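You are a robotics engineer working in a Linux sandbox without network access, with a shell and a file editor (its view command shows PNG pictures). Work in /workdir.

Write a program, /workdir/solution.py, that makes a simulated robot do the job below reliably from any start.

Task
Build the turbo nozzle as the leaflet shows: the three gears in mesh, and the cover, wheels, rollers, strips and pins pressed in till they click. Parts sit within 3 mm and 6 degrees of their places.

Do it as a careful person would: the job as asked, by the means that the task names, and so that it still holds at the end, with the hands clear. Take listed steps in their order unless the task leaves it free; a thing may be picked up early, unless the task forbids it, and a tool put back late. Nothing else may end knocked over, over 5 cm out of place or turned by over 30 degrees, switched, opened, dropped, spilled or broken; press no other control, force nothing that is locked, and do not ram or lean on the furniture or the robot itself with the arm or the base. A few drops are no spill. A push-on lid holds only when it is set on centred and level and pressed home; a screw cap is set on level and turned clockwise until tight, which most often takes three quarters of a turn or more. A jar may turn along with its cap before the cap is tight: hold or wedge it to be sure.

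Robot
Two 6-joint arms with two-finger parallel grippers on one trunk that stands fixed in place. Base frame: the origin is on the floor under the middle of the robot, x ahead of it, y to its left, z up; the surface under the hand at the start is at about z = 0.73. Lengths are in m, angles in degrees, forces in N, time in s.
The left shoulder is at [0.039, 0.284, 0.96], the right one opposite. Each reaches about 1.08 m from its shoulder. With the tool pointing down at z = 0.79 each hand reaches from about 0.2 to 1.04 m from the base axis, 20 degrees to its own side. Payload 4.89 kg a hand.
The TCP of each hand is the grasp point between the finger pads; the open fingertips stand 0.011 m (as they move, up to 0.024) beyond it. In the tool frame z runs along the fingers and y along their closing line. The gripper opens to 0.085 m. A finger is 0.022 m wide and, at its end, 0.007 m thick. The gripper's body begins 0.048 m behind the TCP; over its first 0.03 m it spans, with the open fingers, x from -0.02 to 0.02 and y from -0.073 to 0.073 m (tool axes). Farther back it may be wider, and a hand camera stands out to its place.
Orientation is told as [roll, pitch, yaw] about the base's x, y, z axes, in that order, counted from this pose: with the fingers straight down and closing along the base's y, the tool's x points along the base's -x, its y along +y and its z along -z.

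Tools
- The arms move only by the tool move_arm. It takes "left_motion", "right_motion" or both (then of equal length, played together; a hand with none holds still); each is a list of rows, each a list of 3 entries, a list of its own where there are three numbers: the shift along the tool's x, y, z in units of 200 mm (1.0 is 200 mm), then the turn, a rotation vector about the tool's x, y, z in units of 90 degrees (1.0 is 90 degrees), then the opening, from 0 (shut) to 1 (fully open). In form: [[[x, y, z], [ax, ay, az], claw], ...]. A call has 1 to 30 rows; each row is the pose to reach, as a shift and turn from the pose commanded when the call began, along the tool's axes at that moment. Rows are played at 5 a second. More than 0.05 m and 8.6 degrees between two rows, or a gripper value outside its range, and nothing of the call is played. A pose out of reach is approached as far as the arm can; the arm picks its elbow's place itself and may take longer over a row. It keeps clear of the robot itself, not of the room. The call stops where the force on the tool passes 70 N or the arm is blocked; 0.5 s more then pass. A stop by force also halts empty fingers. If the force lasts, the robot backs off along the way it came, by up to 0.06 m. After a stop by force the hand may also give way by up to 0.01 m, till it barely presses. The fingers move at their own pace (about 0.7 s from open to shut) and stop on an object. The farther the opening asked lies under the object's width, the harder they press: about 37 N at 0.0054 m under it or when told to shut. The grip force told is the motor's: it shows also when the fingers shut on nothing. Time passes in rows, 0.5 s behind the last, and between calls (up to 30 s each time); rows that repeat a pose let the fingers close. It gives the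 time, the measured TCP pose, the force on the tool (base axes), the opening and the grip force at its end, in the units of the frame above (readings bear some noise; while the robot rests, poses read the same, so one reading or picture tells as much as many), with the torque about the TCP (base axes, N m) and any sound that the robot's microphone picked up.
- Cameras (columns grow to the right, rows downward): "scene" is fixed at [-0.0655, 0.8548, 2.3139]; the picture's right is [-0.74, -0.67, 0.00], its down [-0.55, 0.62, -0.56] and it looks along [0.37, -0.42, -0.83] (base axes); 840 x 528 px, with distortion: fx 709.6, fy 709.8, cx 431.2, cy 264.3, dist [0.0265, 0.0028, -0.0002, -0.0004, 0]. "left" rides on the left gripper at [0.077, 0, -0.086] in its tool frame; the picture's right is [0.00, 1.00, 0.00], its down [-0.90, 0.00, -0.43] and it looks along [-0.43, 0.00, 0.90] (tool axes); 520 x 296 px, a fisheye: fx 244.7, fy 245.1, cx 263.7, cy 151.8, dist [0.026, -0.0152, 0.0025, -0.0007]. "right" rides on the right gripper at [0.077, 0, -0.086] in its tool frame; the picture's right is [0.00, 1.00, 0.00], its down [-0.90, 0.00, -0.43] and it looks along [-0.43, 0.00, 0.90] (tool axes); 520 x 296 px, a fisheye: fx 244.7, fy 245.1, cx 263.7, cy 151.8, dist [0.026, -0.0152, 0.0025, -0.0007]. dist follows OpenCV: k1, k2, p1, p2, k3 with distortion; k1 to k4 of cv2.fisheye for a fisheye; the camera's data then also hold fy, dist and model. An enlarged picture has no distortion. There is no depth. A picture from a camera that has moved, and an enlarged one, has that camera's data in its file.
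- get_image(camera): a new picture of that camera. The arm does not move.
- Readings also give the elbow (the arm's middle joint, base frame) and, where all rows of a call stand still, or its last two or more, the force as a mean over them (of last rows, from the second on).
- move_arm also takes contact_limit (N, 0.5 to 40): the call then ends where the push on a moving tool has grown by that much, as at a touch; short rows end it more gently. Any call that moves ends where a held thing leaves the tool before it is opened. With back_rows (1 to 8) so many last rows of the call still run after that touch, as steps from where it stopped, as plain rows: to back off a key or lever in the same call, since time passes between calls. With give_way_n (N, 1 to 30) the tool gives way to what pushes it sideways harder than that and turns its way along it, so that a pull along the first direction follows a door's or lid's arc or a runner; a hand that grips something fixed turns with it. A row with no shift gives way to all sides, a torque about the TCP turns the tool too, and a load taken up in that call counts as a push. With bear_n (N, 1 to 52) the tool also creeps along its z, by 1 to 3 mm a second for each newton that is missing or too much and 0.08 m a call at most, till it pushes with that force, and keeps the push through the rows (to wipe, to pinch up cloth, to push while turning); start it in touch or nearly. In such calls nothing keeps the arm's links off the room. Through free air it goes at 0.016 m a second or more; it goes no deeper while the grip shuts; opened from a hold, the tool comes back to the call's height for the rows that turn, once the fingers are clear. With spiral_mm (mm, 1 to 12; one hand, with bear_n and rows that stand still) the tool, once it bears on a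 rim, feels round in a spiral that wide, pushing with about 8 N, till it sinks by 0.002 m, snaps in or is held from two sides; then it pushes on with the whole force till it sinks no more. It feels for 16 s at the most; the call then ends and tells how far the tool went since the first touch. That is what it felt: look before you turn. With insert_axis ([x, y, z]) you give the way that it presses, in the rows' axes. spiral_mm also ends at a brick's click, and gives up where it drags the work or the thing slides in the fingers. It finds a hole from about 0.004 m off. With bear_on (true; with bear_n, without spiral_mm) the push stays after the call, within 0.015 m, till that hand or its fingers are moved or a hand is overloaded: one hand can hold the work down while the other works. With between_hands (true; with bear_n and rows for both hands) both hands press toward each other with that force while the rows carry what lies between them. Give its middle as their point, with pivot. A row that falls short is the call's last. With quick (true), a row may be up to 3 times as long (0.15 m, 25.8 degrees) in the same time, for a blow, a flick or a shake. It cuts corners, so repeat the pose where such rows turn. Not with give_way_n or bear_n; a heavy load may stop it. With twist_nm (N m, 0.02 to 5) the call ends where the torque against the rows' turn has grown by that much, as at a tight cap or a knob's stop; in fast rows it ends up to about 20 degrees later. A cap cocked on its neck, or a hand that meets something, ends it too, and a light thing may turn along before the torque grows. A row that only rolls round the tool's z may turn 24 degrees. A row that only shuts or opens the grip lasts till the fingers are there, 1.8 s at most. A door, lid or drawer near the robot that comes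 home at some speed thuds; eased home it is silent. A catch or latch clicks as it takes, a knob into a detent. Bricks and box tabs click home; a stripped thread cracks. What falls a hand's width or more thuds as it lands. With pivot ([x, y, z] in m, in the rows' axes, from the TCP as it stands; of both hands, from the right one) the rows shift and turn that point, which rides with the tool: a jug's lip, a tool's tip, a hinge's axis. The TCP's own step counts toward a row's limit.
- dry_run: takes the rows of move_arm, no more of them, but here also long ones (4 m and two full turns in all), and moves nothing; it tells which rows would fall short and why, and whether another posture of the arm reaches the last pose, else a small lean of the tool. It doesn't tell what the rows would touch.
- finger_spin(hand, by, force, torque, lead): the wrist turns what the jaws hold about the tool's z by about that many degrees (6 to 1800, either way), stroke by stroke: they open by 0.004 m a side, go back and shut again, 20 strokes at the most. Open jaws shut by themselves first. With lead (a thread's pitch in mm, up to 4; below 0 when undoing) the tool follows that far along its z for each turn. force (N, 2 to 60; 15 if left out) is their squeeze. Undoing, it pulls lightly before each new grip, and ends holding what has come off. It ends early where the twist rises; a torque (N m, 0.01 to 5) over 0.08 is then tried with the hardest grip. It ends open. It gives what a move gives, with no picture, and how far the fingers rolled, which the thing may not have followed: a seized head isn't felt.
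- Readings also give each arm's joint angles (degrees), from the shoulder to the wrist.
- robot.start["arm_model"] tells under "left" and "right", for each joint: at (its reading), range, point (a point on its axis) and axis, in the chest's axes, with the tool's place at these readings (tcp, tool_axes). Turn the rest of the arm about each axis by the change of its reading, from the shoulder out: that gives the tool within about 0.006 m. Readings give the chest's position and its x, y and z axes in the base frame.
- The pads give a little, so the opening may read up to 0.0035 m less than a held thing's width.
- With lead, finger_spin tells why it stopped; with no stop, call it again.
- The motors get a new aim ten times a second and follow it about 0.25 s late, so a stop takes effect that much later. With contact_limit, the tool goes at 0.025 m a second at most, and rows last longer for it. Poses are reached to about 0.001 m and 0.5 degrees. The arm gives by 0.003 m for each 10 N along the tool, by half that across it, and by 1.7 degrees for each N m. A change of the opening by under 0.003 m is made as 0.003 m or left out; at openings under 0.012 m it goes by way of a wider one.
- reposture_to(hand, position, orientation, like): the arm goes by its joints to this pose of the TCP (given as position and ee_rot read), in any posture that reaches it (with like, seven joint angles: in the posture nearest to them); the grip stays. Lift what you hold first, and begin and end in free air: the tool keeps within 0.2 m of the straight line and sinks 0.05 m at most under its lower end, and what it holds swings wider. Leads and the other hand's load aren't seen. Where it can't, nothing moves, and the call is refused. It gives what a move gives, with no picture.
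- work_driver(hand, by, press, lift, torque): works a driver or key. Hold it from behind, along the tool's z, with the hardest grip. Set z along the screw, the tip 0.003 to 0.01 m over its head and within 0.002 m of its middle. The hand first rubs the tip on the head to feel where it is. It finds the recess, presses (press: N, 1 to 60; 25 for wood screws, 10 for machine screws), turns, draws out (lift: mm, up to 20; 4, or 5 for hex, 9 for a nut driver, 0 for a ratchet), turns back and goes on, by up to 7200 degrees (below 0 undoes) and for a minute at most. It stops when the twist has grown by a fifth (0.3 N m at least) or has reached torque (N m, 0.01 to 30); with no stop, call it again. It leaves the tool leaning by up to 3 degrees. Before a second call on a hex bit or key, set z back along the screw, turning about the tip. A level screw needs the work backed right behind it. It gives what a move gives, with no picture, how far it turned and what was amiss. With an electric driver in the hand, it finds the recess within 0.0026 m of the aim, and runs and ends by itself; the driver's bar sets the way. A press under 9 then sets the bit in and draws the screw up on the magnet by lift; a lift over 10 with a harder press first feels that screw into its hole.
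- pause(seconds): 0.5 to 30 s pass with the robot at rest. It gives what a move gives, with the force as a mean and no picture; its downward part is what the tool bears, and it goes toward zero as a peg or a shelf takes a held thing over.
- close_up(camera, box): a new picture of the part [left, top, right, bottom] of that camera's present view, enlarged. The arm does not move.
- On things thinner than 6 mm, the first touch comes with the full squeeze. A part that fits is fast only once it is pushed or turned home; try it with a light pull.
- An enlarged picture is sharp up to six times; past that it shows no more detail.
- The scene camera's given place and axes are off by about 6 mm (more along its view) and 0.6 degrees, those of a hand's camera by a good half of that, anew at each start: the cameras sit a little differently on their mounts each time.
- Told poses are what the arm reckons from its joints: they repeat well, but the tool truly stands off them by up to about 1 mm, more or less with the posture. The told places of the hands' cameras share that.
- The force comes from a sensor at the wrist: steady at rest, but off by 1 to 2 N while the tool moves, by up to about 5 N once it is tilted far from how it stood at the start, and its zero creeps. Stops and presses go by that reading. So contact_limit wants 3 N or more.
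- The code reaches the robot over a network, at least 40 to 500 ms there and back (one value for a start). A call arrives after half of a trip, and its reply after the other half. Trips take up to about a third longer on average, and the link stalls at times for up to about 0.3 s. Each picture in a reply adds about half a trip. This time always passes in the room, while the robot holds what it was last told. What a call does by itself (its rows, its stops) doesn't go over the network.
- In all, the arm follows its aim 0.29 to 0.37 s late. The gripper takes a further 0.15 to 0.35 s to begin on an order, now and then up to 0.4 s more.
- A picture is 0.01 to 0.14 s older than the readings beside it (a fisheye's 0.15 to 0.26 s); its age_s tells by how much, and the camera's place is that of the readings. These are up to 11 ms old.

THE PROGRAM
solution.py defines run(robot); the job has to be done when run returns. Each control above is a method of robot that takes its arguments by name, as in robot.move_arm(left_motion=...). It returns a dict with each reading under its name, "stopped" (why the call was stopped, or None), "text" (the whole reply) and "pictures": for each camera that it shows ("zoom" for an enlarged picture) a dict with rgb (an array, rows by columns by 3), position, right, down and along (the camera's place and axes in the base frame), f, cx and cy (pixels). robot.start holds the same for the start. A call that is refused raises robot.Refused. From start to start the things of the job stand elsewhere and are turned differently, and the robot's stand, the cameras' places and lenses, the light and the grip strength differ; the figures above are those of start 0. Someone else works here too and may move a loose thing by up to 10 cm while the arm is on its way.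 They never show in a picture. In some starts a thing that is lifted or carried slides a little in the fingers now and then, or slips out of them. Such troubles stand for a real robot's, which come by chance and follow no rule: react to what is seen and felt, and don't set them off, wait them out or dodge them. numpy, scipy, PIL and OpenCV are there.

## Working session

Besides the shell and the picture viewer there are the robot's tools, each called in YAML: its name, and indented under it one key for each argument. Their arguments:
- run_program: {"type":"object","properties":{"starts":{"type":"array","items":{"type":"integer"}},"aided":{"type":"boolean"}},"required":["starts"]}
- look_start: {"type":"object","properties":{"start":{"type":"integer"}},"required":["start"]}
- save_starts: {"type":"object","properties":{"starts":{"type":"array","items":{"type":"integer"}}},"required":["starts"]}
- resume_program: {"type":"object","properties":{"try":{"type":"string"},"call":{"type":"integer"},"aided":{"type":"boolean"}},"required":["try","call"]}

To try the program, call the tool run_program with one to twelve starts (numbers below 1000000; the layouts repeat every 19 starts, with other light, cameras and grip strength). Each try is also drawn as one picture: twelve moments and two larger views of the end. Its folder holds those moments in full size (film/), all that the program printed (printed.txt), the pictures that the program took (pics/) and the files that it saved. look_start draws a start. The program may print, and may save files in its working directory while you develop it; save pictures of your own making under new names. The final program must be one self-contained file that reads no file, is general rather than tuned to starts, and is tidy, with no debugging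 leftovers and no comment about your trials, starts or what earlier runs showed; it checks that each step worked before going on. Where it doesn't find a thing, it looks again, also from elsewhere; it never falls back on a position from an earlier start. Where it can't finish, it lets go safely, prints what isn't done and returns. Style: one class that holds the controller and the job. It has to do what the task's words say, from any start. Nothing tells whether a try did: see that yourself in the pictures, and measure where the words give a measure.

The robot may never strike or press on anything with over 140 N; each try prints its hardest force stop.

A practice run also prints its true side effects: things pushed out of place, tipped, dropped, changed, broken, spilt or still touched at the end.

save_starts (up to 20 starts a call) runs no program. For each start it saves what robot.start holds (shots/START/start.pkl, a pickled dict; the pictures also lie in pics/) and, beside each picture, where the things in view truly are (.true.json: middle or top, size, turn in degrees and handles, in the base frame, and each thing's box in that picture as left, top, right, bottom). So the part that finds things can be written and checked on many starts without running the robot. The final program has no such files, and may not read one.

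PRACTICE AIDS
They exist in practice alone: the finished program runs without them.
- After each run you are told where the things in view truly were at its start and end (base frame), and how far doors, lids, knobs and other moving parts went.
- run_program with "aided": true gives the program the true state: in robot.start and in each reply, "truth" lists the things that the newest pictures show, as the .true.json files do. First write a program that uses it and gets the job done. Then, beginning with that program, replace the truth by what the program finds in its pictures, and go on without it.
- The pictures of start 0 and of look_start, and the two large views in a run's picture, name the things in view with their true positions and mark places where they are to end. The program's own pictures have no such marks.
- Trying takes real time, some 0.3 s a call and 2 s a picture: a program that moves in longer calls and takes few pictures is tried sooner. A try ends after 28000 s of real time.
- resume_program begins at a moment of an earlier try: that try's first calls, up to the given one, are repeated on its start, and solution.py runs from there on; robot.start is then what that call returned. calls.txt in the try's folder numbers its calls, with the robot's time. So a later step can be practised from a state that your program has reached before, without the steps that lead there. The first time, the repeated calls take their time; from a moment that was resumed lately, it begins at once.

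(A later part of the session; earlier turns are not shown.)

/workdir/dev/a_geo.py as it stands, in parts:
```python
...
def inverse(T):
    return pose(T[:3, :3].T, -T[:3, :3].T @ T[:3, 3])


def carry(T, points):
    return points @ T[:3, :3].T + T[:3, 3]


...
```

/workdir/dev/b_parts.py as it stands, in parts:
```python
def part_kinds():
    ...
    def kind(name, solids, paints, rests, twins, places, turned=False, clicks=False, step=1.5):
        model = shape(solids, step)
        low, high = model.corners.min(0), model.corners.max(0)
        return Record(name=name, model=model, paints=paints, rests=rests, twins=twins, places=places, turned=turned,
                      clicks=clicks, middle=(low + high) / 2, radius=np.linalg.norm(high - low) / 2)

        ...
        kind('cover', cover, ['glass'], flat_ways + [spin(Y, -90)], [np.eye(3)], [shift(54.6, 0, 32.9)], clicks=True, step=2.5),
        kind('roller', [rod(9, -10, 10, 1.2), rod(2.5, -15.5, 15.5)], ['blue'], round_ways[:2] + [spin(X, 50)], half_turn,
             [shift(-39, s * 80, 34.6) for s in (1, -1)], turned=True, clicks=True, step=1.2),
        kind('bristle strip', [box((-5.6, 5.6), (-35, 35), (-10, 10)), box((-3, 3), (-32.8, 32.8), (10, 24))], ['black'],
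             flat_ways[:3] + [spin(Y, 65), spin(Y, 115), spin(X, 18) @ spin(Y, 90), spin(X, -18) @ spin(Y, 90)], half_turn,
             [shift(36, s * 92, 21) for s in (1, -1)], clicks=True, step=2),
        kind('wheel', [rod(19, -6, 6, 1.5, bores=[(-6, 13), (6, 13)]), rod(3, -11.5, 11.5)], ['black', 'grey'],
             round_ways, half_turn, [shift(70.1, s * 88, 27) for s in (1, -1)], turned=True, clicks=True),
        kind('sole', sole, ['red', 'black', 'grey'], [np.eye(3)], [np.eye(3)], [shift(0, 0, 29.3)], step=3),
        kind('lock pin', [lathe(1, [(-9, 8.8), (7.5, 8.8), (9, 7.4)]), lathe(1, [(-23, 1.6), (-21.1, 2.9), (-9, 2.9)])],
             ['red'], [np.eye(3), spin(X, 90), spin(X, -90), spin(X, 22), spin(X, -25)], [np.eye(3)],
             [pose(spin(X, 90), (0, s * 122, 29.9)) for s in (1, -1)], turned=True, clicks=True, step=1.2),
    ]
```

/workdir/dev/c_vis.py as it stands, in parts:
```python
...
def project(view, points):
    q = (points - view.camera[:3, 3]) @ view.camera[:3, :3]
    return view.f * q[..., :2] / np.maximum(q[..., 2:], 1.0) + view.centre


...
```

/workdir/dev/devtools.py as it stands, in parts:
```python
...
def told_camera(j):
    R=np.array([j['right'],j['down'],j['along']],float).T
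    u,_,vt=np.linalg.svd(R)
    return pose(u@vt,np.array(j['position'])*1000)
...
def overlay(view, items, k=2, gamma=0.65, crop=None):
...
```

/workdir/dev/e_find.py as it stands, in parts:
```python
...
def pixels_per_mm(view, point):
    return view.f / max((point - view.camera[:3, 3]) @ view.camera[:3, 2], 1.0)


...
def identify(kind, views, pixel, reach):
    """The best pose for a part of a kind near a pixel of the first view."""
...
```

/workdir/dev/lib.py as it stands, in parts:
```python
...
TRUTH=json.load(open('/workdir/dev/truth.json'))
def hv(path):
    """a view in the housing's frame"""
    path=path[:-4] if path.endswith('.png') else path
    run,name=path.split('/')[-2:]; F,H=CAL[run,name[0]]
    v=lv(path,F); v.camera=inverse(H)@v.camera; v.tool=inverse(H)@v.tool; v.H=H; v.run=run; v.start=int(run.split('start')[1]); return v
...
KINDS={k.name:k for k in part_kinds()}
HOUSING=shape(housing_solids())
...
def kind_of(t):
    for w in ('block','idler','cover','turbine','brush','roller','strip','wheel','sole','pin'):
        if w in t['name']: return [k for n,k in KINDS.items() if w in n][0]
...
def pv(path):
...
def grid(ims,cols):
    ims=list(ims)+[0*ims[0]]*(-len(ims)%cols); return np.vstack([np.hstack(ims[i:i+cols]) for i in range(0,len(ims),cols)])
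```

```bash
cd /workdir; cat dev/e_find.py dev/lib.py dev/devctl.py
```

```text
# ---------------------------------------------------------------- finding parts by their paint
# A paint is a range of log(red / green) and log(blue / green), both counted from the board's grey,
# and a range of log brightness counted from the bare surface nearby.

PAINTS = {'red': ((0.62, 9), (-0.35, 0.3), (-9, 9)), 'orange': ((0.42, 0.8), (-9, -0.38), (-9, 9)),
          'yellow': ((0.0, 0.36), (-9, -0.7), (-9, 9)), 'blue': ((-9, -0.32), (0.38, 9), (-9, 9)),
          'glass': ((-0.45, -0.16), (0.05, 0.34), (-0.6, 9)), 'black': ((-0.11, 0.06), (-0.02, 0.17), (-9, -0.62)),
          'grey': ((-0.11, -0.01), (0.05, 0.16), (-0.62, 9)), 'white': ((-0.08, 0.07), (-0.09, 0.07), (0.1, 9))}
WOOD = np.array([0.17, -0.29, -0.15])
SHRINK = 2


def tints(view):
    """Log red / green, log blue / green and log green of a picture, at reduced size."""
    small = cv2.resize(view.rgb.astype(np.float32), None, fx=1 / SHRINK, fy=1 / SHRINK, interpolation=cv2.INTER_AREA)
    red, green, blue = cv2.split(np.log(cv2.GaussianBlur(small, (0, 0), 0.8) + 1))
    return np.dstack([red - green, blue - green, green])


def small_pixels(view):
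    rows, columns = np.indices(np.array(view.rgb.shape[:2]) // SHRINK)
    return (np.dstack([columns, rows]) + 0.5) * SHRINK - 0.5


def on_board(points, margin=0.0):
    return (points[..., 0] > BOARD_X[0] - margin) & (points[..., 0] < BOARD_X[1] + margin) & \
        (np.abs(points[..., 1]) < BOARD_Y[1] + margin)


def level_at(points):
    return np.where(on_board(points), 0.0, TABLE_LEVEL)


def pixels_per_mm(view, point):
    return view.f / max((point - view.camera[:3, 3]) @ view.camera[:3, 2], 1.0)


def stencil(view, solids, T, corner=(0, 0), cell=SHRINK, size=None):
    """The area that placed solids cover in the view, on a grid of cells that starts at a corner."""
    mask = np.zeros(np.array(view.rgb.shape[:2]) // SHRINK if size is None else size[::-1], np.uint8)
    for solid in solids:
        pixels = np.clip((project(view, carry(T, solid.corners)) - corner + 0.5) / cell - 0.5, -4000, 4000)
        cv2.fillConvexPoly(mask, cv2.convexHull(np.rint(pixels * 8).astype(np.int32)), 1, cv2.LINE_8, 3)
    return mask


def grown(mask, cells):
    return cv2.dilate(mask.astype(np.uint8), cv2.getStructuringElement(cv2.MORPH_ELLIPSE, (2 * int(cells) + 1,) * 2))


def paint_view(view, grey, blocked):
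    """Add to a view a mask for each paint; blocked marks the pixels that show known things."""
    tint = tints(view) - np.r_[grey, 0].astype(np.float32)
    pixels = small_pixels(view)
    scale = pixels_per_mm(view, on_level(view, np.array(view.rgb.shape[1::-1]) / 2, 0)) / SHRINK
    wood = np.abs(tint[..., :2] - WOOD[:2]).max(-1) < 0.09
    bare = ((np.abs(tint[..., :2]).max(-1) < 0.05) | wood) & ~blocked
    light = tint[..., 2] - WOOD[2] * wood
    usual = np.median(light[bare]) if bare.mean() > 0.03 else np.median(light) + 0.6
    ground = np.clip(np.where(bare, light - usual, 0) * 100 + 128, 0, 255).astype(np.uint8)
    tint[..., 2] -= usual + (cv2.medianBlur(ground, 2 * min(int(22 * scale), 100) + 1) - 128.0) / 100
    view.paints = {name: cv2.inRange(tint, *(tuple(float(v) for v in ends) for ends in zip(*ranges))) > 0
                   for name, ranges in PAINTS.items()}
    over_table = ~on_board(on_level(view, pixels, 0), 3) & ~on_board(on_level(view, pixels, TABLE_LEVEL), 3)
    view.paints['white'] |= over_table & (np.abs(tint[..., :2] + (0, 0.02)).max(-1) < 0.09) & (tint[..., 2] > -0.55)
    view.blocked, view.scale = blocked, scale
    return view


def paint_of(view, kind):
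    return np.any([view.paints[name] for name in kind.paints], 0) & ~view.blocked


def paint_scores(view, kind, T, shifts):
    """For each shift in the picture: the painted share of the part's area less that of a band around it."""
    cell = max(1.0, kind.radius ** 0.5 / 2.6 * pixels_per_mm(view, T[:3, 3]))
    pixels = project(view, carry(T, kind.model.corners))
    corner = pixels.min(0) - 3 * cell
    size = np.minimum((pixels.max(0) - corner) / cell + 4, 200).astype(int)
    inside = stencil(view, kind.model.solids, T, corner, cell, size)
    if kind.name not in view.maps:
        seen = np.pad(np.dstack([paint_of(view, kind), ~view.blocked]).astype(np.float32), ((1, 1), (1, 1), (0, 0)))
        view.maps[kind.name] = seen
    seen, shares = view.maps[kind.name], []
    for mask in (inside, grown(inside, 2) - inside):
        spots = (np.argwhere(mask)[:, ::-1] + 0.5) * cell + corner - 0.5
        spots = spots[::1 + len(spots) // 150]
        columns, rows = (np.clip(((spots[:, i] + shifts[:, i:i + 1] + 0.5) // SHRINK).astype(int) + 1, 0,
                                 seen.shape[1 - i] - 1) for i in (0, 1))
        painted, counted = seen.reshape(-1, 2)[rows * seen.shape[1] + columns].sum(1).T
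        shares.append(painted / np.maximum(counted, 0.6 * len(spots) + 1e-6))
    return shares[0] - shares[1]


def resting_pose(kind, R, spot):
    """The part, turned by R, standing on the surface under a spot."""
    T = pose(R, spot - R @ kind.middle)
    corners = carry(T, kind.model.corners)
    return shift(0, 0, np.max(level_at(corners) - corners[:, 2])) @ T


def guesses(view, kind, pixel, reach, rotations, count):
    """The best few poses for a part that shows within reach (mm) of a pixel."""
    found = []
    for R in rotations:
        T = resting_pose(kind, R, on_level(view, pixel, 5.0))
        T = resting_pose(kind, R, on_level(view, pixel, carry(T, kind.middle)[2]))
        scale = pixels_per_mm(view, T[:3, 3])
        step = max(1.0, kind.radius ** 0.5 / 3 * scale)
        shifts = square_of_shifts(reach * scale, max(2 * step, reach * scale / 6))
        best = shifts[np.argmax(paint_scores(view, kind, T, shifts))]
        shifts = best + square_of_shifts(max(3 * step, reach * scale / 6), step)
        scores = 0.6 * paint_scores(view, kind, T, shifts)
        points, tangents = visible_lines(kind.model, T, view)
        if len(points) > 8:
            every = 1 + len(points) // 120
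            pixels, normals = drawn_lines(view, T, points[::every], tangents[::every])
            scores += slide_scores(view, pixels, normals, shifts, max(2.0, min(1.5 * step, 8.0))) / len(pixels)
        middle = carry(T, kind.middle)
        moved = on_level(view, project(view, middle) + shifts[np.argmax(scores)], middle[2])
        found.append((scores.max(), shift(moved - middle) @ T))
    chosen = []
    for _, T in sorted(found, key=lambda item: -item[0]):
        if len(chosen) < count and all(apart(kind, T, other)[1] > 22 for other in chosen):
            chosen.append(T)
    return chosen


def apart(kind, A, B):
    """The distance and the least angle between two poses of a part."""
    turns = [A[:3, :3] @ twin for twin in kind.twins]
    if kind.turned:
        angle = min(angle_between(R[:, 1], B[:3, 1]) for R in turns)
    else:
        angle = min(np.degrees(np.arccos(np.clip((np.sum(R * B[:3, :3]) - 1) / 2, -1, 1))) for R in turns)
    return np.linalg.norm(A[:3, 3] - B[:3, 3]), angle


@lru_cache(maxsize=None)
def resting_rotations(name):
    kind = KINDS[name]
    rotations = []
    for rest in kind.rests:
        for yaw in np.arange(0, 360, 6 if kind.radius > 80 else 10 if kind.radius > 35 else 15):
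            T = pose(spin(Z, yaw) @ rest)
            if all(apart(kind, T, other)[1] > 5.5 for other in rotations):
                rotations.append(T)
    return [T[:3, :3] for T in rotations]


def deepened(kind, T, views):
    """The pose moved along the first view's line of sight to where the last view agrees best."""
    points, tangents = visible_lines(kind.model, T, views[-1])
    if len(views) < 2 or len(points) < 8:
        return T
    ray = unit(T[:3, 3] - views[0].camera[:3, 3])
    steps = np.arange(-24, 14.1, 1.5)
    shifts = project(views[-1], T[:3, 3] + steps[:, None] * ray) - project(views[-1], T[:3, 3])
    shifts = np.rint(shifts).astype(int)
    pixels, normals = drawn_lines(views[-1], T, points, tangents)
    scores = slide_scores(views[-1], pixels, normals, shifts, 5.0) / len(points)
    scores += 0.6 * paint_scores(views[-1], kind, T, shifts) - 0.003 * np.abs(steps)
    return shift(steps[np.argmax(scores)] * ray) @ T


def rated(kind, fit, views):
    """A finding with a score that tells how well its edges and its paint show."""
    still = np.zeros((1, 2), int)
    paint = np.mean([paint_scores(view, kind, fit.T, still)[0] for view in views])
    corners = carry(fit.T, kind.model.corners)
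    gap = np.min(corners[:, 2] - np.where(on_board(corners, -2), 0, TABLE_LEVEL))
    score = fit.share + 0.5 * paint - 0.04 * max(-gap - 2.5, 0)
    return Record(kind=kind, T=fit.T, score=score, share=fit.share, paint=paint, gap=gap, close=len(views) > 1)


def fitted(kind, T, views):
    coarse = kind.radius ** 0.5 / 1.6
    slack = (8, 8, 8, 20, 20, 20) if len(views) > 1 else (8, 8, 1.5, 6, 6, 20)
    return rated(kind, refine(kind.model, T, views, (coarse, 0.65 * coarse, 1.2, 0.7), slack), views)


def identify(kind, views, pixel, reach):
    """The best pose for a part of a kind near a pixel of the first view."""
    starts = guesses(views[0], kind, pixel, reach, resting_rotations(kind.name), 5 if len(views) > 1 else 2)
    best = max((fitted(kind, deepened(kind, T, views), views) for T in starts), key=lambda thing: thing.score)
    if len(views) > 1:
        lean = min(15.0, 500 / kind.radius)
        starts = [nudged(best.T, np.r_[0, 0, 0, lean * axis]) for axis in (X, -X, Y, -Y, 0 * Z)]
        best = max([best] + [fitted(kind, T, views) for T in starts], key=lambda thing: thing.score)
    return best
import pickle, sys, time, json, glob, os
for f in ('a_geo','b_models','c_vis','d_kin','devtools'): exec(compile(open(f'/workdir/dev/{f}.py').read(),f,'exec'))
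np.set_printoptions(linewidth=200,suppress=True,precision=2)
def rundir(st): return glob.glob(f'/workdir/runs/01[01]_start{st}')[0]
def lv(path,fix=None):
    v=load_view(path,fix); j=json.load(open(path+'.json')); v.tool=np.array(j['tool']); v.width=j['width']; v.hand=j['hand']; return v
CAL=pickle.load(open('/workdir/dev/cal.pkl','rb'))
TRUTH=json.load(open('/workdir/dev/truth.json'))
def hv(path):
    """a view in the housing's frame"""
    path=path[:-4] if path.endswith('.png') else path
    run,name=path.split('/')[-2:]; F,H=CAL[run,name[0]]
    v=lv(path,F); v.camera=inverse(H)@v.camera; v.tool=inverse(H)@v.tool; v.H=H; v.run=run; v.start=int(run.split('start')[1]); return v
for f in ('b_parts','e_find'): exec(compile(open(f'/workdir/dev/{f}.py').read(),f,'exec'))
cv2.setNumThreads(1)
KINDS={k.name:k for k in part_kinds()}
HOUSING=shape(housing_solids())
LEAFLET=prism(1,[(LEAFLET_FOOT-4,TABLE_LEVEL),(WALL,TABLE_LEVEL),(LEAFLET_RIDGE+40,LEAFLET_HEIGHT+4),(LEAFLET_RIDGE-4,LEAFLET_HEIGHT+4)],-LEAFLET_HALF-4,LEAFLET_HALF+4)
LEAF=shape([LEAFLET],50)
def kind_of(t):
    for w in ('block','idler','cover','turbine','brush','roller','strip','wheel','sole','pin'):
        if w in t['name']: return [k for n,k in KINDS.items() if w in n][0]
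GREY={}
def pv(path):
    v=hv(path); key=(v.run,v.hand)
    if key not in GREY:
        w=hv(f'/workdir/runs/{v.run}/{v.hand[0]}_h0'); P=on_level(w,small_pixels(w),0)
        m=on_board(P,-8)&((np.abs(P[...,1])>160)|(P[...,0]>115)); GREY[key]=np.median(tints(w)[m],0)[:2]
    px=small_pixels(v)[1::3,1::3]
    leaf=hidden(LEAF,on_level(v,px,TABLE_LEVEL).reshape(-1,3),v.camera[:3,3]).reshape(px.shape[:2])
    leaf=cv2.resize(leaf.astype(np.uint8),(260,260),interpolation=cv2.INTER_NEAREST)
    blocked=grown(leaf|stencil(v,pad_solids(v.width)+linkage_solids(round(v.width))[:4],v.tool)|stencil(v,HOUSING.solids,np.eye(4)),2)>0
    return paint_view(v,GREY[key],blocked)
COL=dict(red=(0,0,255),orange=(0,128,255),yellow=(0,255,255),blue=(255,0,0),glass=(255,255,0),black=(255,0,255),grey=(0,255,0),white=(255,255,255))
def paintpic(v):
    im=(cv2.resize(v.rgb[:,:,::-1],(260,260),interpolation=cv2.INTER_AREA)*0.6).astype(np.uint8)
    for n,c in COL.items(): im[v.paints[n]&~v.blocked]=c
    im[v.blocked]//=2
    return im
def grid(ims,cols):
    ims=list(ims)+[0*ims[0]]*(-len(ims)%cols); return np.vstack([np.hstack(ims[i:i+cols]) for i in range(0,len(ims),cols)])

import json
class Dev:
    def __init__(self, robot):
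        self.robot = robot; self.state = robot.start
        chest = 1000 * np.array(robot.start['chest position'])
        self.arms = {n: Record(name=n, side=s, base=chest + 1000 * np.array(robot.start['arm_model'][n]['point'][0]), opening=85.0,
                               lens=robot.start['pictures'][n]) for n, s in (('left', 1), ('right', -1))}
        for a in self.arms.values():
            a.mount = inverse(self.tool(a)) @ self.camera(a.lens)
    @staticmethod
    def camera(p):
        u, _, vt = np.linalg.svd(np.array([p['right'], p['down'], p['along']], float).T)
        return pose(u @ vt, 1000 * np.array(p['position']))
    def tool(self, arm):
        return pose(Rotation.from_euler('xyz', self.state[arm.name + '_ee_rot'], degrees=True).as_matrix() @ DOWN,
                    1000 * np.array(self.state[arm.name + '_position']))
    def play(self, arm, poses, **options):
        for i in range(0, len(poses), 24):
            back = inverse(self.tool(arm))
            rows = [[list((back @ T)[:3, 3] / 200), list(rotvec(back @ T) / 90), arm.opening / 85] for T in poses[i:i + 24]]
            self.state = self.robot.move_arm(**{arm.name + '_motion': rows}, **options)
            if self.state['stopped']:
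                print('stopped', self.state['stopped']); return False
        return True
    def travel(self, arm, goal):
        start = self.tool(arm); a, b = posture(arm, start), posture(arm, goal)
        n = int(max(np.abs(b.angles - a.angles).sum(), np.linalg.norm(goal[:3, 3] - start[:3, 3]) / 4)) + 2
        poses = [pose(tool_rotation(a.angles + t * (b.angles - a.angles)), start[:3, 3] + t * (goal[:3, 3] - start[:3, 3])) for t in np.linspace(0, 1, n)]
        ok = self.play(arm, eased(poses) + [goal])
        d = difference(self.tool(arm), goal)
        if np.abs(d).max() > 3: print('off', np.round(d, 1))
        return ok
    def viewpoint(self, arm, target, dist, heading, slant, gaze=12):
        R = spin(Z, heading) @ spin(Y, gaze - slant) @ DOWN
        ray = R @ spin(Y, -gaze) @ Z
        return pose(R, np.array(target) - dist * ray - R @ arm.mount[:3, 3])
    def shoot(self, arm, target, radius, name, half=None):
        q = carry(inverse(self.tool(arm) @ arm.mount), np.array(target, float))
        c = np.array([arm.lens['cx'], arm.lens['cy']]) + arm.lens['f'] * unit(q[:2]) * np.arctan2(np.hypot(*q[:2]), q[2])
        half = half or max(43, arm.lens['f'] * np.arctan(radius / np.linalg.norm(q)))
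        c = np.clip(c, half, np.array([520, 296]) - half)
        out = self.robot.close_up(camera=arm.name, box=[int(v) for v in np.r_[c - half, c + half]])
        pic = out['pictures']['zoom']
        cv2.imwrite(name + '.png', pic['rgb'][:, :, ::-1])
        j = {k: (v.tolist() if hasattr(v, 'tolist') else v) for k, v in pic.items() if k != 'rgb'}
        j.update(tool=self.tool(arm).tolist(), width=1000 * self.state[arm.name + '_gripper_width'], hand=arm.name)
        json.dump(j, open(name + '.json', 'w'))
    def look(self, arm, target, dist, heading, slants, radius, name):
        for slant in slants:
            T = self.viewpoint(arm, target, dist, heading, slant)
            if posture(arm, T).spare > 0:
                self.travel(arm, T); self.shoot(arm, target, radius, name); return
        print('no view', name)
```

View /workdir/start0/pics/000_scene.png

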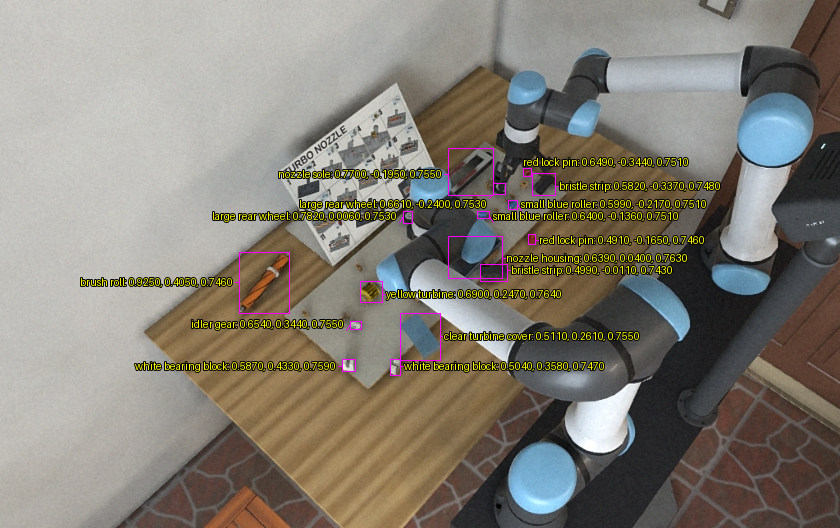

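```bash
cd /workdir; cat dev/devtools.py dev/t7.py dev/cal.py dev/collect2.py; python3 -c "
import json
T=json.load(open('dev/truth.json'))
for t in T['0']: print(t)
"; ls shots | head -30; ls shots/14 shots/14/pics
```

```text
import json, glob
def told_camera(j):
    R=np.array([j['right'],j['down'],j['along']],float).T
    u,_,vt=np.linalg.svd(R)
    return pose(u@vt,np.array(j['position'])*1000)
def load_view(path, fix=None):
    j=json.load(open(path+'.json')); rgb=cv2.imread(path+'.png')[:,:,::-1].copy()
    C=told_camera(j)
    v=make_view(rgb,j['f'],(j['cx']+PIX0,j['cy']+PIX0),C if fix is None else C@fix); v.told=C; v.name=path.split('/')[-1]
    return v
PIX0=0.0
def overlay(view, items, k=2, gamma=0.65, crop=None):
    im=(255*(view.rgb[:,:,::-1]/255.0)**gamma).astype(np.uint8)
    im=cv2.resize(im,None,fx=k,fy=k,interpolation=cv2.INTER_CUBIC)
    cols=[(0,255,0),(0,0,255),(255,0,255),(255,255,0),(0,255,255)]
    for i,(m,T) in enumerate(items):
        p,t=visible_lines(m,T,view)
        if not len(p): continue
        px,n=drawn_lines(view,T,p,t)
        for a,b in zip(px,n):
            c=(a+0.5)*k-0.5; d=np.array([b[1],-b[0]])*1.5
            cv2.line(im,tuple(np.rint((c-d)*16).astype(int)),tuple(np.rint((c+d)*16).astype(int)),cols[i%5],1,cv2.LINE_AA,4)
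    cv2.putText(im,getattr(view,'name',''),(3,14),0,0.5,(0,255,255),1)
    return im
exec(open('/workdir/dev/lib.py').read())
HOUSING=shape(housing_solids())
def padfit(views):
    # views share one camera-in-tool pose; pads placed in the told tool frame
    for v in views:
        v.mount=inverse(v.tool)@v.told; v.camera=v.mount; v.model=shape(pad_solids(v.width),1.0)
        v.screens=[(shape_only(linkage_solids(round(v.width))),np.eye(4),0)]
    g=np.arange(-8,8.1,0.5); G=np.stack(np.meshgrid(g,g,g),-1).reshape(-1,3).astype(np.float32)
    v=views[1]; pts,tg=visible_lines(v.model,np.eye(4),v); pts,tg=pts[::3],tg[::3]
    px,n=drawn_lines(v,np.eye(4),pts,tg); bins=np.rint(np.arctan2(n[:,1],n[:,0])*8/np.pi).astype(int)%8
    q=np.clip(np.rint(project(v,pts[None]+G[:,None])).astype(int),0,519)
    T=shift(G[np.argmax(edge_maps(v,2)[bins,q[...,1],q[...,0]].mean(1))])
    out=[]
    W=np.diag([0,0,0,1,1,1.])/0.3**2; b=W@difference(T,np.eye(4))
    for v in views:
        r=refine(v.model,T,[v],(0.6,0.4,0.3,0.3),slack=(5,5,5,.4,.4,.4)); out.append(r)
        W=W+r.weight; b=b+r.weight@difference(T,r.T)
    T=nudged(T,np.linalg.solve(W,b))
    F=lambda T: inverse(v.mount)@inverse(T)@v.mount
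    return F(T),[F(r.T) for r in out],[r.share for r in out]
def shape_only(solids):
    return Record(normals=np.vstack([s.normals for s in solids]).astype(np.float32),offsets=np.concatenate([s.offsets for s in solids]).astype(np.float32),starts=np.cumsum([0] + [len(s.offsets) for s in solids[:-1]]))
vec=lambda F: np.r_[F[:3,3],rotvec(F)]
res={}
for st in range(11):
    d=rundir(st); H0=shift(json.load(open(d+'/H.json')))
    for n in 'lr':
        F,Fs,sh=padfit([lv(f'{d}/{n}_p{w}') for w in (85,50,25)])
        V=[lv(f'{d}/{n}_h{k}',F) for k in range(5) if os.path.exists(f'{d}/{n}_h{k}.png')]
        R=[]
        for v in V:
            T=slide(HOUSING,H0,v,8); R.append(refine(HOUSING,T,[v],(3,2,1,0.6,0.4)))
        def resid(x):
            G=pose(spin(x[3:6],1),x[:3]); H=nudged(H0,x[6:]); out=[x[3:6]/0.5]
            for v,r in zip(V,R):
                C=np.linalg.inv(r.weight)+np.diag([.3,.3,.3,.05,.05,.05])**2
                out.append(np.linalg.solve(np.linalg.cholesky(C),difference(v.told@G@inverse(v.camera)@r.T,H)))
            return np.concatenate(out)
        s=least_squares(resid,np.r_[vec(F),np.zeros(6)])
        print(st,n,'pad',vec(F),'hous-pad',s.x[:6]-vec(F),'sh',np.round(sh,2),'rms %.1f'%np.sqrt(np.mean(s.fun**2)),'H',s.x[6:])
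        if st<2:
            for f in Fs: print('      ',vec(f)-vec(F))
            for v,r in zip(V,R): print('   ',v.name,difference(H0,r.T),round(r.share,2))
        res[st,n]=(F,R[1].T,pose(spin(s.x[3:6],1),s.x[:3]),nudged(H0,s.x[6:]))
pickle.dump(res,open('dev/cal.pkl','wb'))
exec(open('/workdir/dev/lib.py').read())
src=open('/workdir/dev/t7.py').read(); exec(src[src.index('HOUSING='):src.index('vec=')])
res={}
for d in sorted(glob.glob('/workdir/runs/01[0-2]_start*')):
    if not os.path.exists(d+'/r_p25.png'): continue
    H0=shift(json.load(open(d+'/H.json')))
    for n in 'lr':
        F,Fs,sh=padfit([lv(f'{d}/{n}_p{w}') for w in (85,50,25)])
        V=[lv(f'{d}/{n}_h{k}',F) for k in range(2)]
        r=refine(HOUSING,slide(HOUSING,H0,V[1],8),V,(3,2,1,0.6,0.4))
        res[os.path.basename(d),n]=(F,r.T)
pickle.dump(res,open('/workdir/dev/cal.pkl','wb'))

import os
def run(robot):
    d = Dev(robot); L, R = d.arms['left'], d.arms['right']
    truth = json.load(open('/workdir/dev/truth.json'))[str(int(os.getcwd().split('start')[-1]) % 19)]
    hs = [t for t in truth if 'housing' in t['name']]
    if hs: H = np.array([hs[0]['centre'][0] * 1000 - 48, hs[0]['centre'][1] * 1000, 742])
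    else:
        hs = [t for t in truth if 'leaflet' in t['name']]; H = np.array([hs[0]['centre'][0] * 1000 - 339, hs[0]['centre'][1] * 1000, 742])
    json.dump(H.tolist(), open('H.json', 'w'))
    park = lambda a: pose(DOWN, (430, a.side * 480, 1080))
    d.travel(R, park(R))
    for a in (L, R):
        n = a.name[0]
        d.look(a, H + (30, 0, 20), 450, 0, (0, 10, 20), 230, n + '_h0')
        d.look(a, H + (20, 0, 20), 260, 0, (10, 20), 85, n + '_h1')
        for i, y in enumerate((130, 400)):
            for j, x in enumerate(((-70, 200), (200, -70))[i]):
                d.look(a, H + (x, a.side * y, 0), 460, 0, (0, 10, 20, 30, 40) if x < 0 else (15, 25, 35, 45), 178, n + '_s%d%d' % (i, j))
        for w in (85, 50, 25):
            a.opening = w; d.play(a, [d.tool(a)] * 5)
            d.shoot(a, carry(d.tool(a), np.array([0, 0, 0.])), 0, n + '_p%d' % w, half=(120, 90, 70)[(85, 50, 25).index(w)])
        a.opening = 85
        mine = [(k, t) for k, t in enumerate(truth) if 'housing' not in t['name'] and 'leaflet' not in t['name'] and (t['centre'][1] * 1000 > H[1]) == (a is L)]
        for k, t in sorted(mine, key=lambda kt: -abs(kt[1]['centre'][1])):
            c = 1000 * np.array(t['centre']); size = 1000 * max(t['size'])
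            dist = 200 + max(0, size - 60) * 0.6; radius = max(50, size / 2 + 25)
            for slant in (12, 22, 32):
                T = d.viewpoint(a, c, dist, 0, slant)
                Ts = [shift(0, s * 0.27 * dist, 0) @ T for s in (-1, 1)]
                if all(posture(a, T).spare > 0 for T in Ts): break
            for j, T in enumerate(Ts):
                d.travel(a, T); d.shoot(a, c, radius, '%s_t%02d%s' % (n, k, 'ab'[j]))
        d.travel(a, park(a))
{'name': 'white bearing block', 'centre': [0.587, 0.433, 0.759], 'size': [0.013, 0.026, 0.034], 'yaw': -54.0, 'tilt': 0, 'foot_top_z': [0.742, 0.776], 'box': [391, 134, 411, 160]}
{'name': 'white bearing block', 'centre': [0.504, 0.358, 0.747], 'size': [0.013, 0.026, 0.034], 'yaw': -161.0, 'tilt': 0, 'foot_top_z': [0.73, 0.764], 'box': [351, 81, 378, 101]}
{'name': 'brush roll', 'centre': [0.925, 0.405, 0.746], 'size': [0.206, 0.034, 0.034], 'yaw': -78.0, 'tilt': 9, 'foot_top_z': [0.725, 0.767], 'box': [303, 266, 364, 290]}
{'name': 'idler gear', 'centre': [0.654, 0.344, 0.755], 'size': [0.019, 0.026, 0.026], 'yaw': 116.0, 'tilt': 9, 'foot_top_z': [0.74, 0.77], 'box': [338, 175, 350, 191]}
{'name': 'yellow turbine', 'centre': [0.69, 0.247, 0.764], 'size': [0.061, 0.04, 0.04], 'yaw': -90.0, 'tilt': 0, 'foot_top_z': [0.744, 0.784], 'box': [266, 192, 304, 217]}
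{'name': 'nozzle sole', 'centre': [0.77, -0.195, 0.755], 'size': [0.269, 0.056, 0.026], 'yaw': -90.0, 'tilt': 0, 'foot_top_z': [0.742, 0.768], 'box': [44, 202, 134, 242]}
{'name': 'large rear wheel', 'centre': [0.782, 0.006, 0.753], 'size': [0.023, 0.038, 0.038], 'yaw': -157.0, 'tilt': 90, 'foot_top_z': [0.742, 0.765]}
{'name': 'small blue roller', 'centre': [0.64, -0.136, 0.751], 'size': [0.031, 0.018, 0.018], 'yaw': 40.0, 'tilt': 1, 'foot_top_z': [0.742, 0.76], 'box': [75, 164, 88, 177]}
{'name': 'bristle strip', 'centre': [0.499, -0.011, 0.743], 'size': [0.07, 0.012, 0.034], 'yaw': -125.0, 'tilt': 104, 'foot_top_z': [0.727, 0.759], 'box': [96, 67, 141, 114]}
{'name': 'red lock pin', 'centre': [0.491, -0.165, 0.746], 'size': [0.018, 0.018, 0.032], 'yaw': 169.0, 'tilt': 180, 'foot_top_z': [0.73, 0.762], 'box': [46, 88, 62, 102]}
{'name': 'large rear wheel', 'centre': [0.661, -0.24, 0.753], 'size': [0.023, 0.038, 0.038], 'yaw': -157.0, 'tilt': 90, 'foot_top_z': [0.742, 0.765], 'box': [44, 169, 59, 188]}
{'name': 'small blue roller', 'centre': [0.599, -0.217, 0.751], 'size': [0.031, 0.018, 0.018], 'yaw': 95.0, 'tilt': 11, 'foot_top_z': [0.74, 0.761], 'box': [44, 147, 55, 157]}
{'name': 'bristle strip', 'centre': [0.582, -0.337, 0.748], 'size': [0.07, 0.012, 0.034], 'yaw': 94.0, 'tilt': 90, 'foot_top_z': [0.742, 0.754], 'box': [8, 134, 29, 153]}
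{'name': 'red lock pin', 'centre': [0.649, -0.344, 0.751], 'size': [0.018, 0.018, 0.032], 'yaw': 58.0, 'tilt': 90, 'foot_top_z': [0.741, 0.761], 'box': [22, 164, 29, 177]}
{'name': 'clear turbine cover', 'centre': [0.511, 0.261, 0.755], 'size': [0.1, 0.052, 0.033], 'yaw': 167.0, 'tilt': 9, 'foot_top_z': [0.73, 0.78], 'box': [271, 53, 333, 135]}
{'name': 'nozzle housing', 'centre': [0.639, 0.04, 0.763], 'size': [0.272, 0.2, 0.043], 'yaw': -90.0, 'tilt': 0, 'foot_top_z': [0.742, 0.785], 'box': [79, 111, 242, 207]}
0
1
10
11
12
13
14
15
16
17
18
2
3
4
5
6
7
8
9
shots/14:
pics
start.pkl

shots/14/pics:
000_left.json
000_left.png
000_left.true.json
000_right.json
000_right.png
000_right.true.json
000_scene.json
000_scene.png
000_scene.true.json
```

```bash
cd /workdir; export OMP_NUM_THREADS=1 OPENBLAS_NUM_THREADS=1; python3 -c "
import json
T=json.load(open('dev/truth.json'))
for s in range(19):
    h=[t for t in T[str(s)] if 'housing' in t['name']]; l=[t for t in T[str(s)] if 'leaflet' in t['name']]
    print(s, h[0]['centre'] if h else None, [(t['centre'],t['size'],t['yaw']) for t in l], len(T[str(s)]))
"; ls runs/012_start14
```

```text
0 [0.639, 0.04, 0.763] [] 16
1 [0.639, -0.01, 0.763] [] 16
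2 [0.589, -0.06, 0.763] [] 16
3 [0.589, -0.06, 0.763] [] 16
4 [0.589, -0.01, 0.763] [] 16
5 [0.689, 0.04, 0.763] [] 16
6 [0.689, -0.06, 0.763] [] 16
7 [0.639, 0.04, 0.763] [] 16
8 [0.739, -0.06, 0.763] [] 16
9 [0.639, 0.04, 0.763] [] 16
10 [0.639, 0.04, 0.763] [] 16
11 [0.689, 0.09, 0.763] [] 16
12 None [([0.88, 0.04, 0.863], [0.42, 0.193, 0.265], -90.0)] 16
13 [0.639, 0.09, 0.763] [] 16
14 [0.639, -0.01, 0.763] [] 16
15 [0.639, -0.06, 0.763] [] 16
16 [0.589, -0.06, 0.763] [] 16
17 [0.739, -0.06, 0.763] [] 16
18 [0.739, -0.06, 0.763] [] 16
H.json
calls.txt
film
film.png
l_h0.json
l_h0.png
l_h1.json
l_h1.png
l_p25.json
l_p25.png
l_p50.json
l_p50.png
l_p85.json
l_p85.png
l_s00.json
l_s00.png
l_s01.json
l_s01.png
l_s10.json
l_s10.png
l_s11.json
l_s11.png
l_t00a.json
l_t00a.png
l_t00b.json
l_t00b.png
l_t01a.json
l_t01a.png
l_t01b.json
l_t01b.png
l_t02a.json
l_t02a.png
l_t02b.json
l_t02b.png
l_t03a.json
l_t03a.png
l_t03b.json
l_t03b.png
l_t04a.json
l_t04a.png
l_t04b.json
l_t04b.png
l_t14a.json
l_t14a.png
l_t14b.json
l_t14b.png
pics
printed.txt
r_h0.json
r_h0.png
r_h1.json
r_h1.png
r_p25.json
r_p25.png
r_p50.json
r_p50.png
r_p85.json
r_p85.png
r_s00.json
r_s00.png
r_s01.json
r_s01.png
r_s10.json
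r_s10.png
r_s11.json
r_s11.png
r_t05a.json
r_t05a.png
r_t05b.json
r_t05b.png
r_t06a.json
r_t06a.png
r_t06b.json
r_t06b.png
r_t07a.json
r_t07a.png
r_t07b.json
r_t07b.png
r_t08a.json
r_t08a.png
r_t08b.json
r_t08b.png
r_t09a.json
r_t09a.png
r_t09b.json
r_t09b.png
r_t10a.json
r_t10a.png
r_t10b.json
r_t10b.png
r_t11a.json
r_t11a.png
r_t11b.json
r_t11b.png
r_t12a.json
r_t12a.png
r_t12b.json
r_t12b.png
r_t13a.json
r_t13a.png
r_t13b.json
r_t13b.png
solution.py
```

```bash
cd /workdir; export OMP_NUM_THREADS=1 OPENBLAS_NUM_THREADS=1; cat > dev/t9.py <<'EOF'
exec(open('/workdir/dev/lib.py').read())
ims=[]
for s in range(19):
    j=json.load(open(f'shots/{s}/pics/000_scene.json')); im=cv2.imread(f'shots/{s}/pics/000_scene.png')
    h=[t for t in TRUTH[str(s)] if 'housing' in t['name']]
    H=np.array([h[0]['centre'][0]*1000-48,h[0]['centre'][1]*1000,742]) if h else np.array([541,40,742])
    C=told_camera(j)
    def pr(P):
        q=(np.array(P,float)+H-C[:3,3])@C[:3,:3]; u=q[:,:2]/q[:,2:]; r2=(u**2).sum(1,keepdims=True); d=j['dist']
        return u*(1+d[0]*r2+d[1]*r2**2)*j['f']+[j['cx'],j['cy']]
    P=pr([(242,-210,-12),(242,210,-12),(339,210,253),(339,-210,253)])
    cv2.polylines(im,[np.rint(P).astype(np.int32)],True,(0,0,255),1)
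    Q=pr([(-76,-400,0),(-76,400,0),(222,400,0),(222,-400,0)])
    cv2.polylines(im,[np.rint(Q).astype(np.int32)],True,(0,255,0),1)
    c=np.rint(P.mean(0)).astype(int); x0=int(np.clip(c[0]-150,0,840-300)); y0=int(np.clip(c[1]-120,0,528-260))
    im=im[y0:y0+260,x0:x0+300].copy(); cv2.putText(im,str(s),(3,14),0,0.5,(0,255,255),1); ims.append(im)
cv2.imwrite('pics/m.png',grid(ims,5))
EOF
python3 dev/t9.py
```

```text
(no output)
```

View /workdir/pics/m.png

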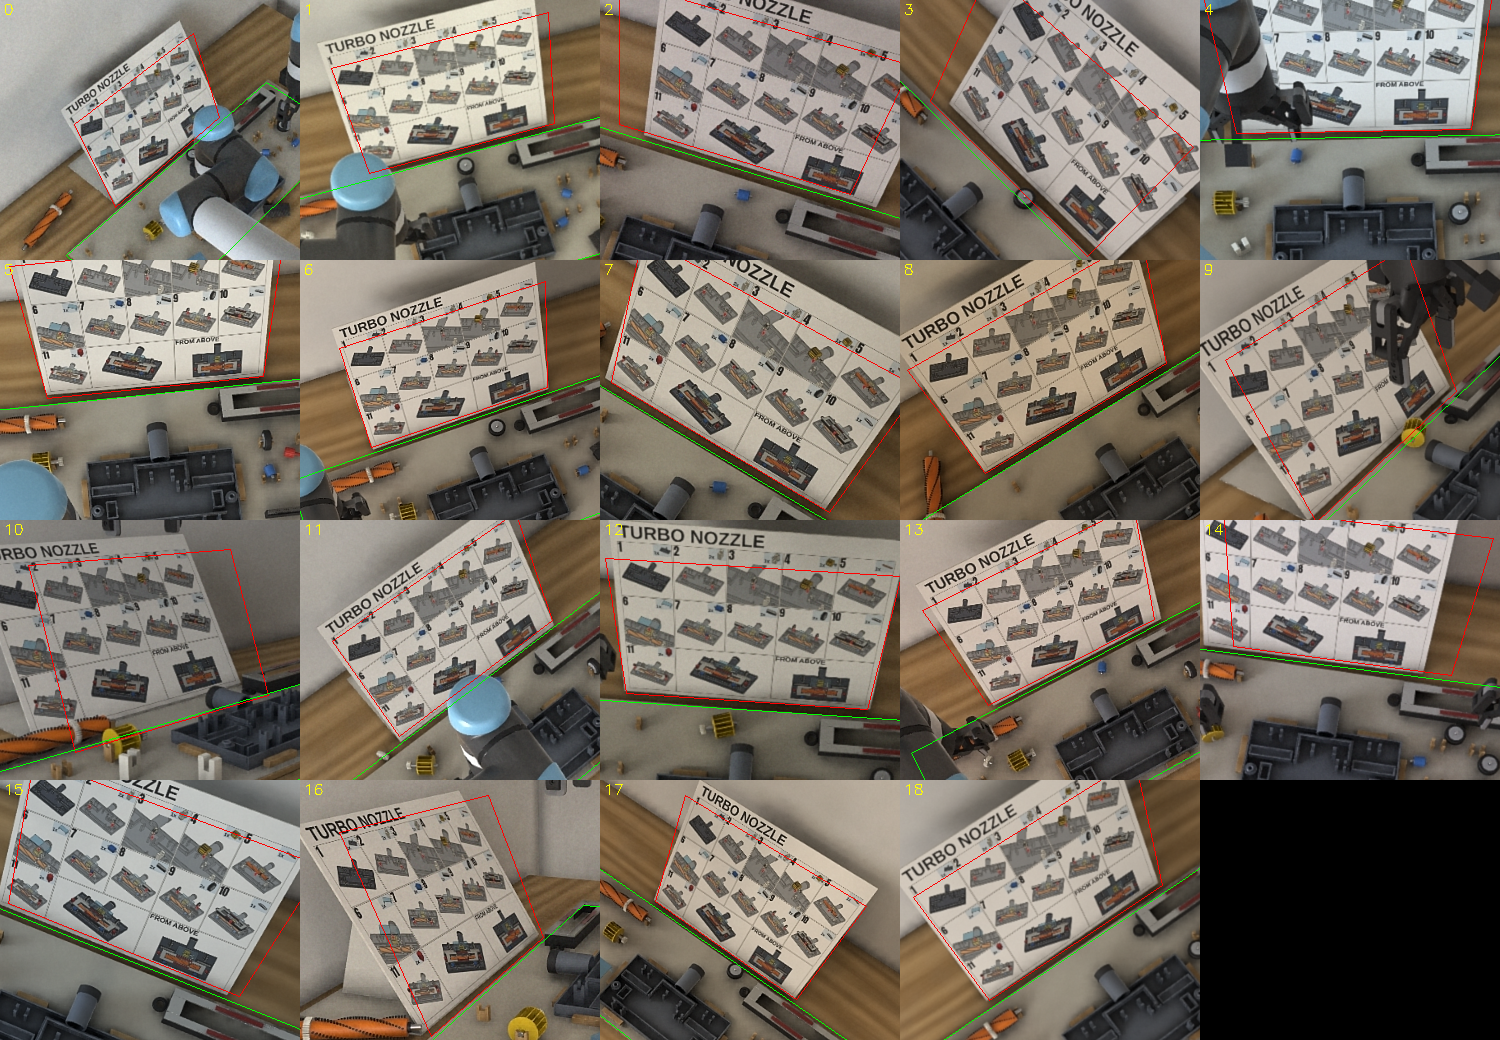

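```bash
cd /workdir; export OMP_NUM_THREADS=1 OPENBLAS_NUM_THREADS=1; sed -i "s/\['red', 'black', 'grey'\], \[np.eye(3)\]/['red', 'black', 'grey', 'white'], [np.eye(3)]/" dev/b_parts.py; cat > dev/t10.py <<'EOF'
exec(open('/workdir/dev/lib.py').read())
rng=np.random.default_rng(0)
starts=[int(a) for a in sys.argv[2].split(',')]; only=sys.argv[3].split(',') if len(sys.argv)>3 else None
res={}
for st in starts:
    d=f'/workdir/runs/012_start{st}'
    for p in sorted(glob.glob(d+'/?_t??a.png')):
        k=int(p[-7:-5]); t=TRUTH[str(st)][k]; kind=kind_of(t)
        if only and not any(o in kind.name for o in only): continue
        V=[pv(p),pv(p.replace('a.png','b.png'))]
        for v in V: v.screens=[(HOUSING,np.eye(4),0)]
        c=carry(inverse(V[0].H),1000*np.array(t['centre']))
        t0=time.time()
        th=identify(kind,V,project(V[0],c+np.r_[rng.uniform(-6,6,2),0]),12)
        e=carry(th.T,kind.middle)-c
        res[st,k]=(kind.name,th.T,th.score,th.share,th.paint,th.gap,e,time.time()-t0,p)
pickle.dump(res,open(f'dev/id_{sys.argv[1]}.pkl','wb'))
EOF
time (python3 dev/t10.py a 0,2,4,7,9,11 & python3 dev/t10.py b 12,13,14,15,16,18; wait)
cat > dev/t11.py <<'EOF'
exec(open('/workdir/dev/lib.py').read())
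res={**pickle.load(open('dev/id_a.pkl','rb')),**pickle.load(open('dev/id_b.pkl','rb'))}
for n in KINDS:
    R=[(k,r) for k,r in res.items() if r[0]==n]
    if not R: continue
    E=np.array([r[6] for k,r in R]); med=np.median(E,0)
    print(n,len(R),'median err',med,'score %.2f share %.2f paint %.2f t %.1f'%tuple(np.median([[r[2],r[3],r[4],r[7]] for k,r in R],0)),'min score %.2f'%min(r[2] for k,r in R))
    for k,r in R:
        if np.linalg.norm(r[6]-med)>2.0 or r[3]<0.45: print('    ',k,r[6],'score %.2f share %.2f paint %.2f gap %.1f'%r[2:6],TRUTH[str(k[0])][k[1]]['tilt'])
EOF
python3 dev/t11.py
```

```text
bearing block 24 median err [0.07 0.18 0.14] score 1.12 share 0.77 paint 0.69 t 0.5 min score 0.90
idler gear 12 median err [ 0.08 -0.11 -0.27] score 0.92 share 0.63 paint 0.58 t 0.4 min score 0.83
turbine 12 median err [ 0.13  0.15 -0.33] score 1.01 share 0.66 paint 0.70 t 0.8 min score 0.93
brush roll 12 median err [ 0.13  0.42 -0.95] score 1.01 share 0.68 paint 0.66 t 0.7 min score 0.91
     (16, 2) [ 5.8   2.59 -2.32] score 0.95 share 0.73 paint 0.57 gap -4.2 118
     (18, 2) [ 0.38  0.55 -3.29] score 1.03 share 0.70 paint 0.66 gap -0.6 0
cover 12 median err [ 0.32  0.21 -1.02] score 1.19 share 0.77 paint 0.88 t 1.0 min score 1.13
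roller 24 median err [ 0.12  0.   -0.12] score 1.03 share 0.69 paint 0.67 t 0.5 min score 0.87
bristle strip 24 median err [ 0.33  0.   -0.05] score 1.09 share 0.67 paint 0.83 t 1.0 min score 0.53
     (15, 8) [12.17 -0.06  1.97] score 0.53 share 0.44 paint 0.18 gap 4.1 0
wheel 24 median err [0.14 0.02 0.18] score 1.17 share 0.74 paint 0.91 t 0.6 min score 1.05
     (14, 10) [-0.33  0.39  2.13] score 1.18 share 0.72 paint 0.92 gap -1.0 90
sole 12 median err [-0.08  0.26  0.28] score 1.15 share 0.86 paint 0.58 t 1.4 min score 1.00
lock pin 24 median err [-0.06  0.07  0.08] score 1.13 share 0.73 paint 0.81 t 0.5 min score 0.91
real	1m11.021s
user	2m18.616s
sys	0m1.673s
```

```bash
cd /workdir; export OMP_NUM_THREADS=1 OPENBLAS_NUM_THREADS=1; cat > dev/t12.py <<'EOF'
exec(open('/workdir/dev/lib.py').read())
res={**pickle.load(open('dev/id_a.pkl','rb')),**pickle.load(open('dev/id_b.pkl','rb'))}
only=sys.argv[1].split(','); ims=[]; S=int(sys.argv[2])
for n in KINDS:
    if not any(o in n for o in only): continue
    for k,r in res.items():
        if r[0]!=n: continue
        v=hv(r[8]); kind=KINDS[n]; im=overlay(v,[(kind.model,r[1])],k=1)
        c=project(v,carry(r[1],kind.middle)); h=int(kind.radius*1.15*pixels_per_mm(v,r[1][:3,3]))
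        im=cv2.resize(cv2.getRectSubPix(im,(2*h,2*h),tuple(c)),(S,S),interpolation=cv2.INTER_AREA)
        cv2.putText(im,'%d,%d %.2f'%(*k,r[2]),(2,11),0,0.4,(0,255,255),1); ims.append(im)
cv2.imwrite('pics/m.png',grid(ims,1500//S))
EOF
python3 dev/t12.py block,idler,strip,pin,turbine 125
```

```text
(no output)
```

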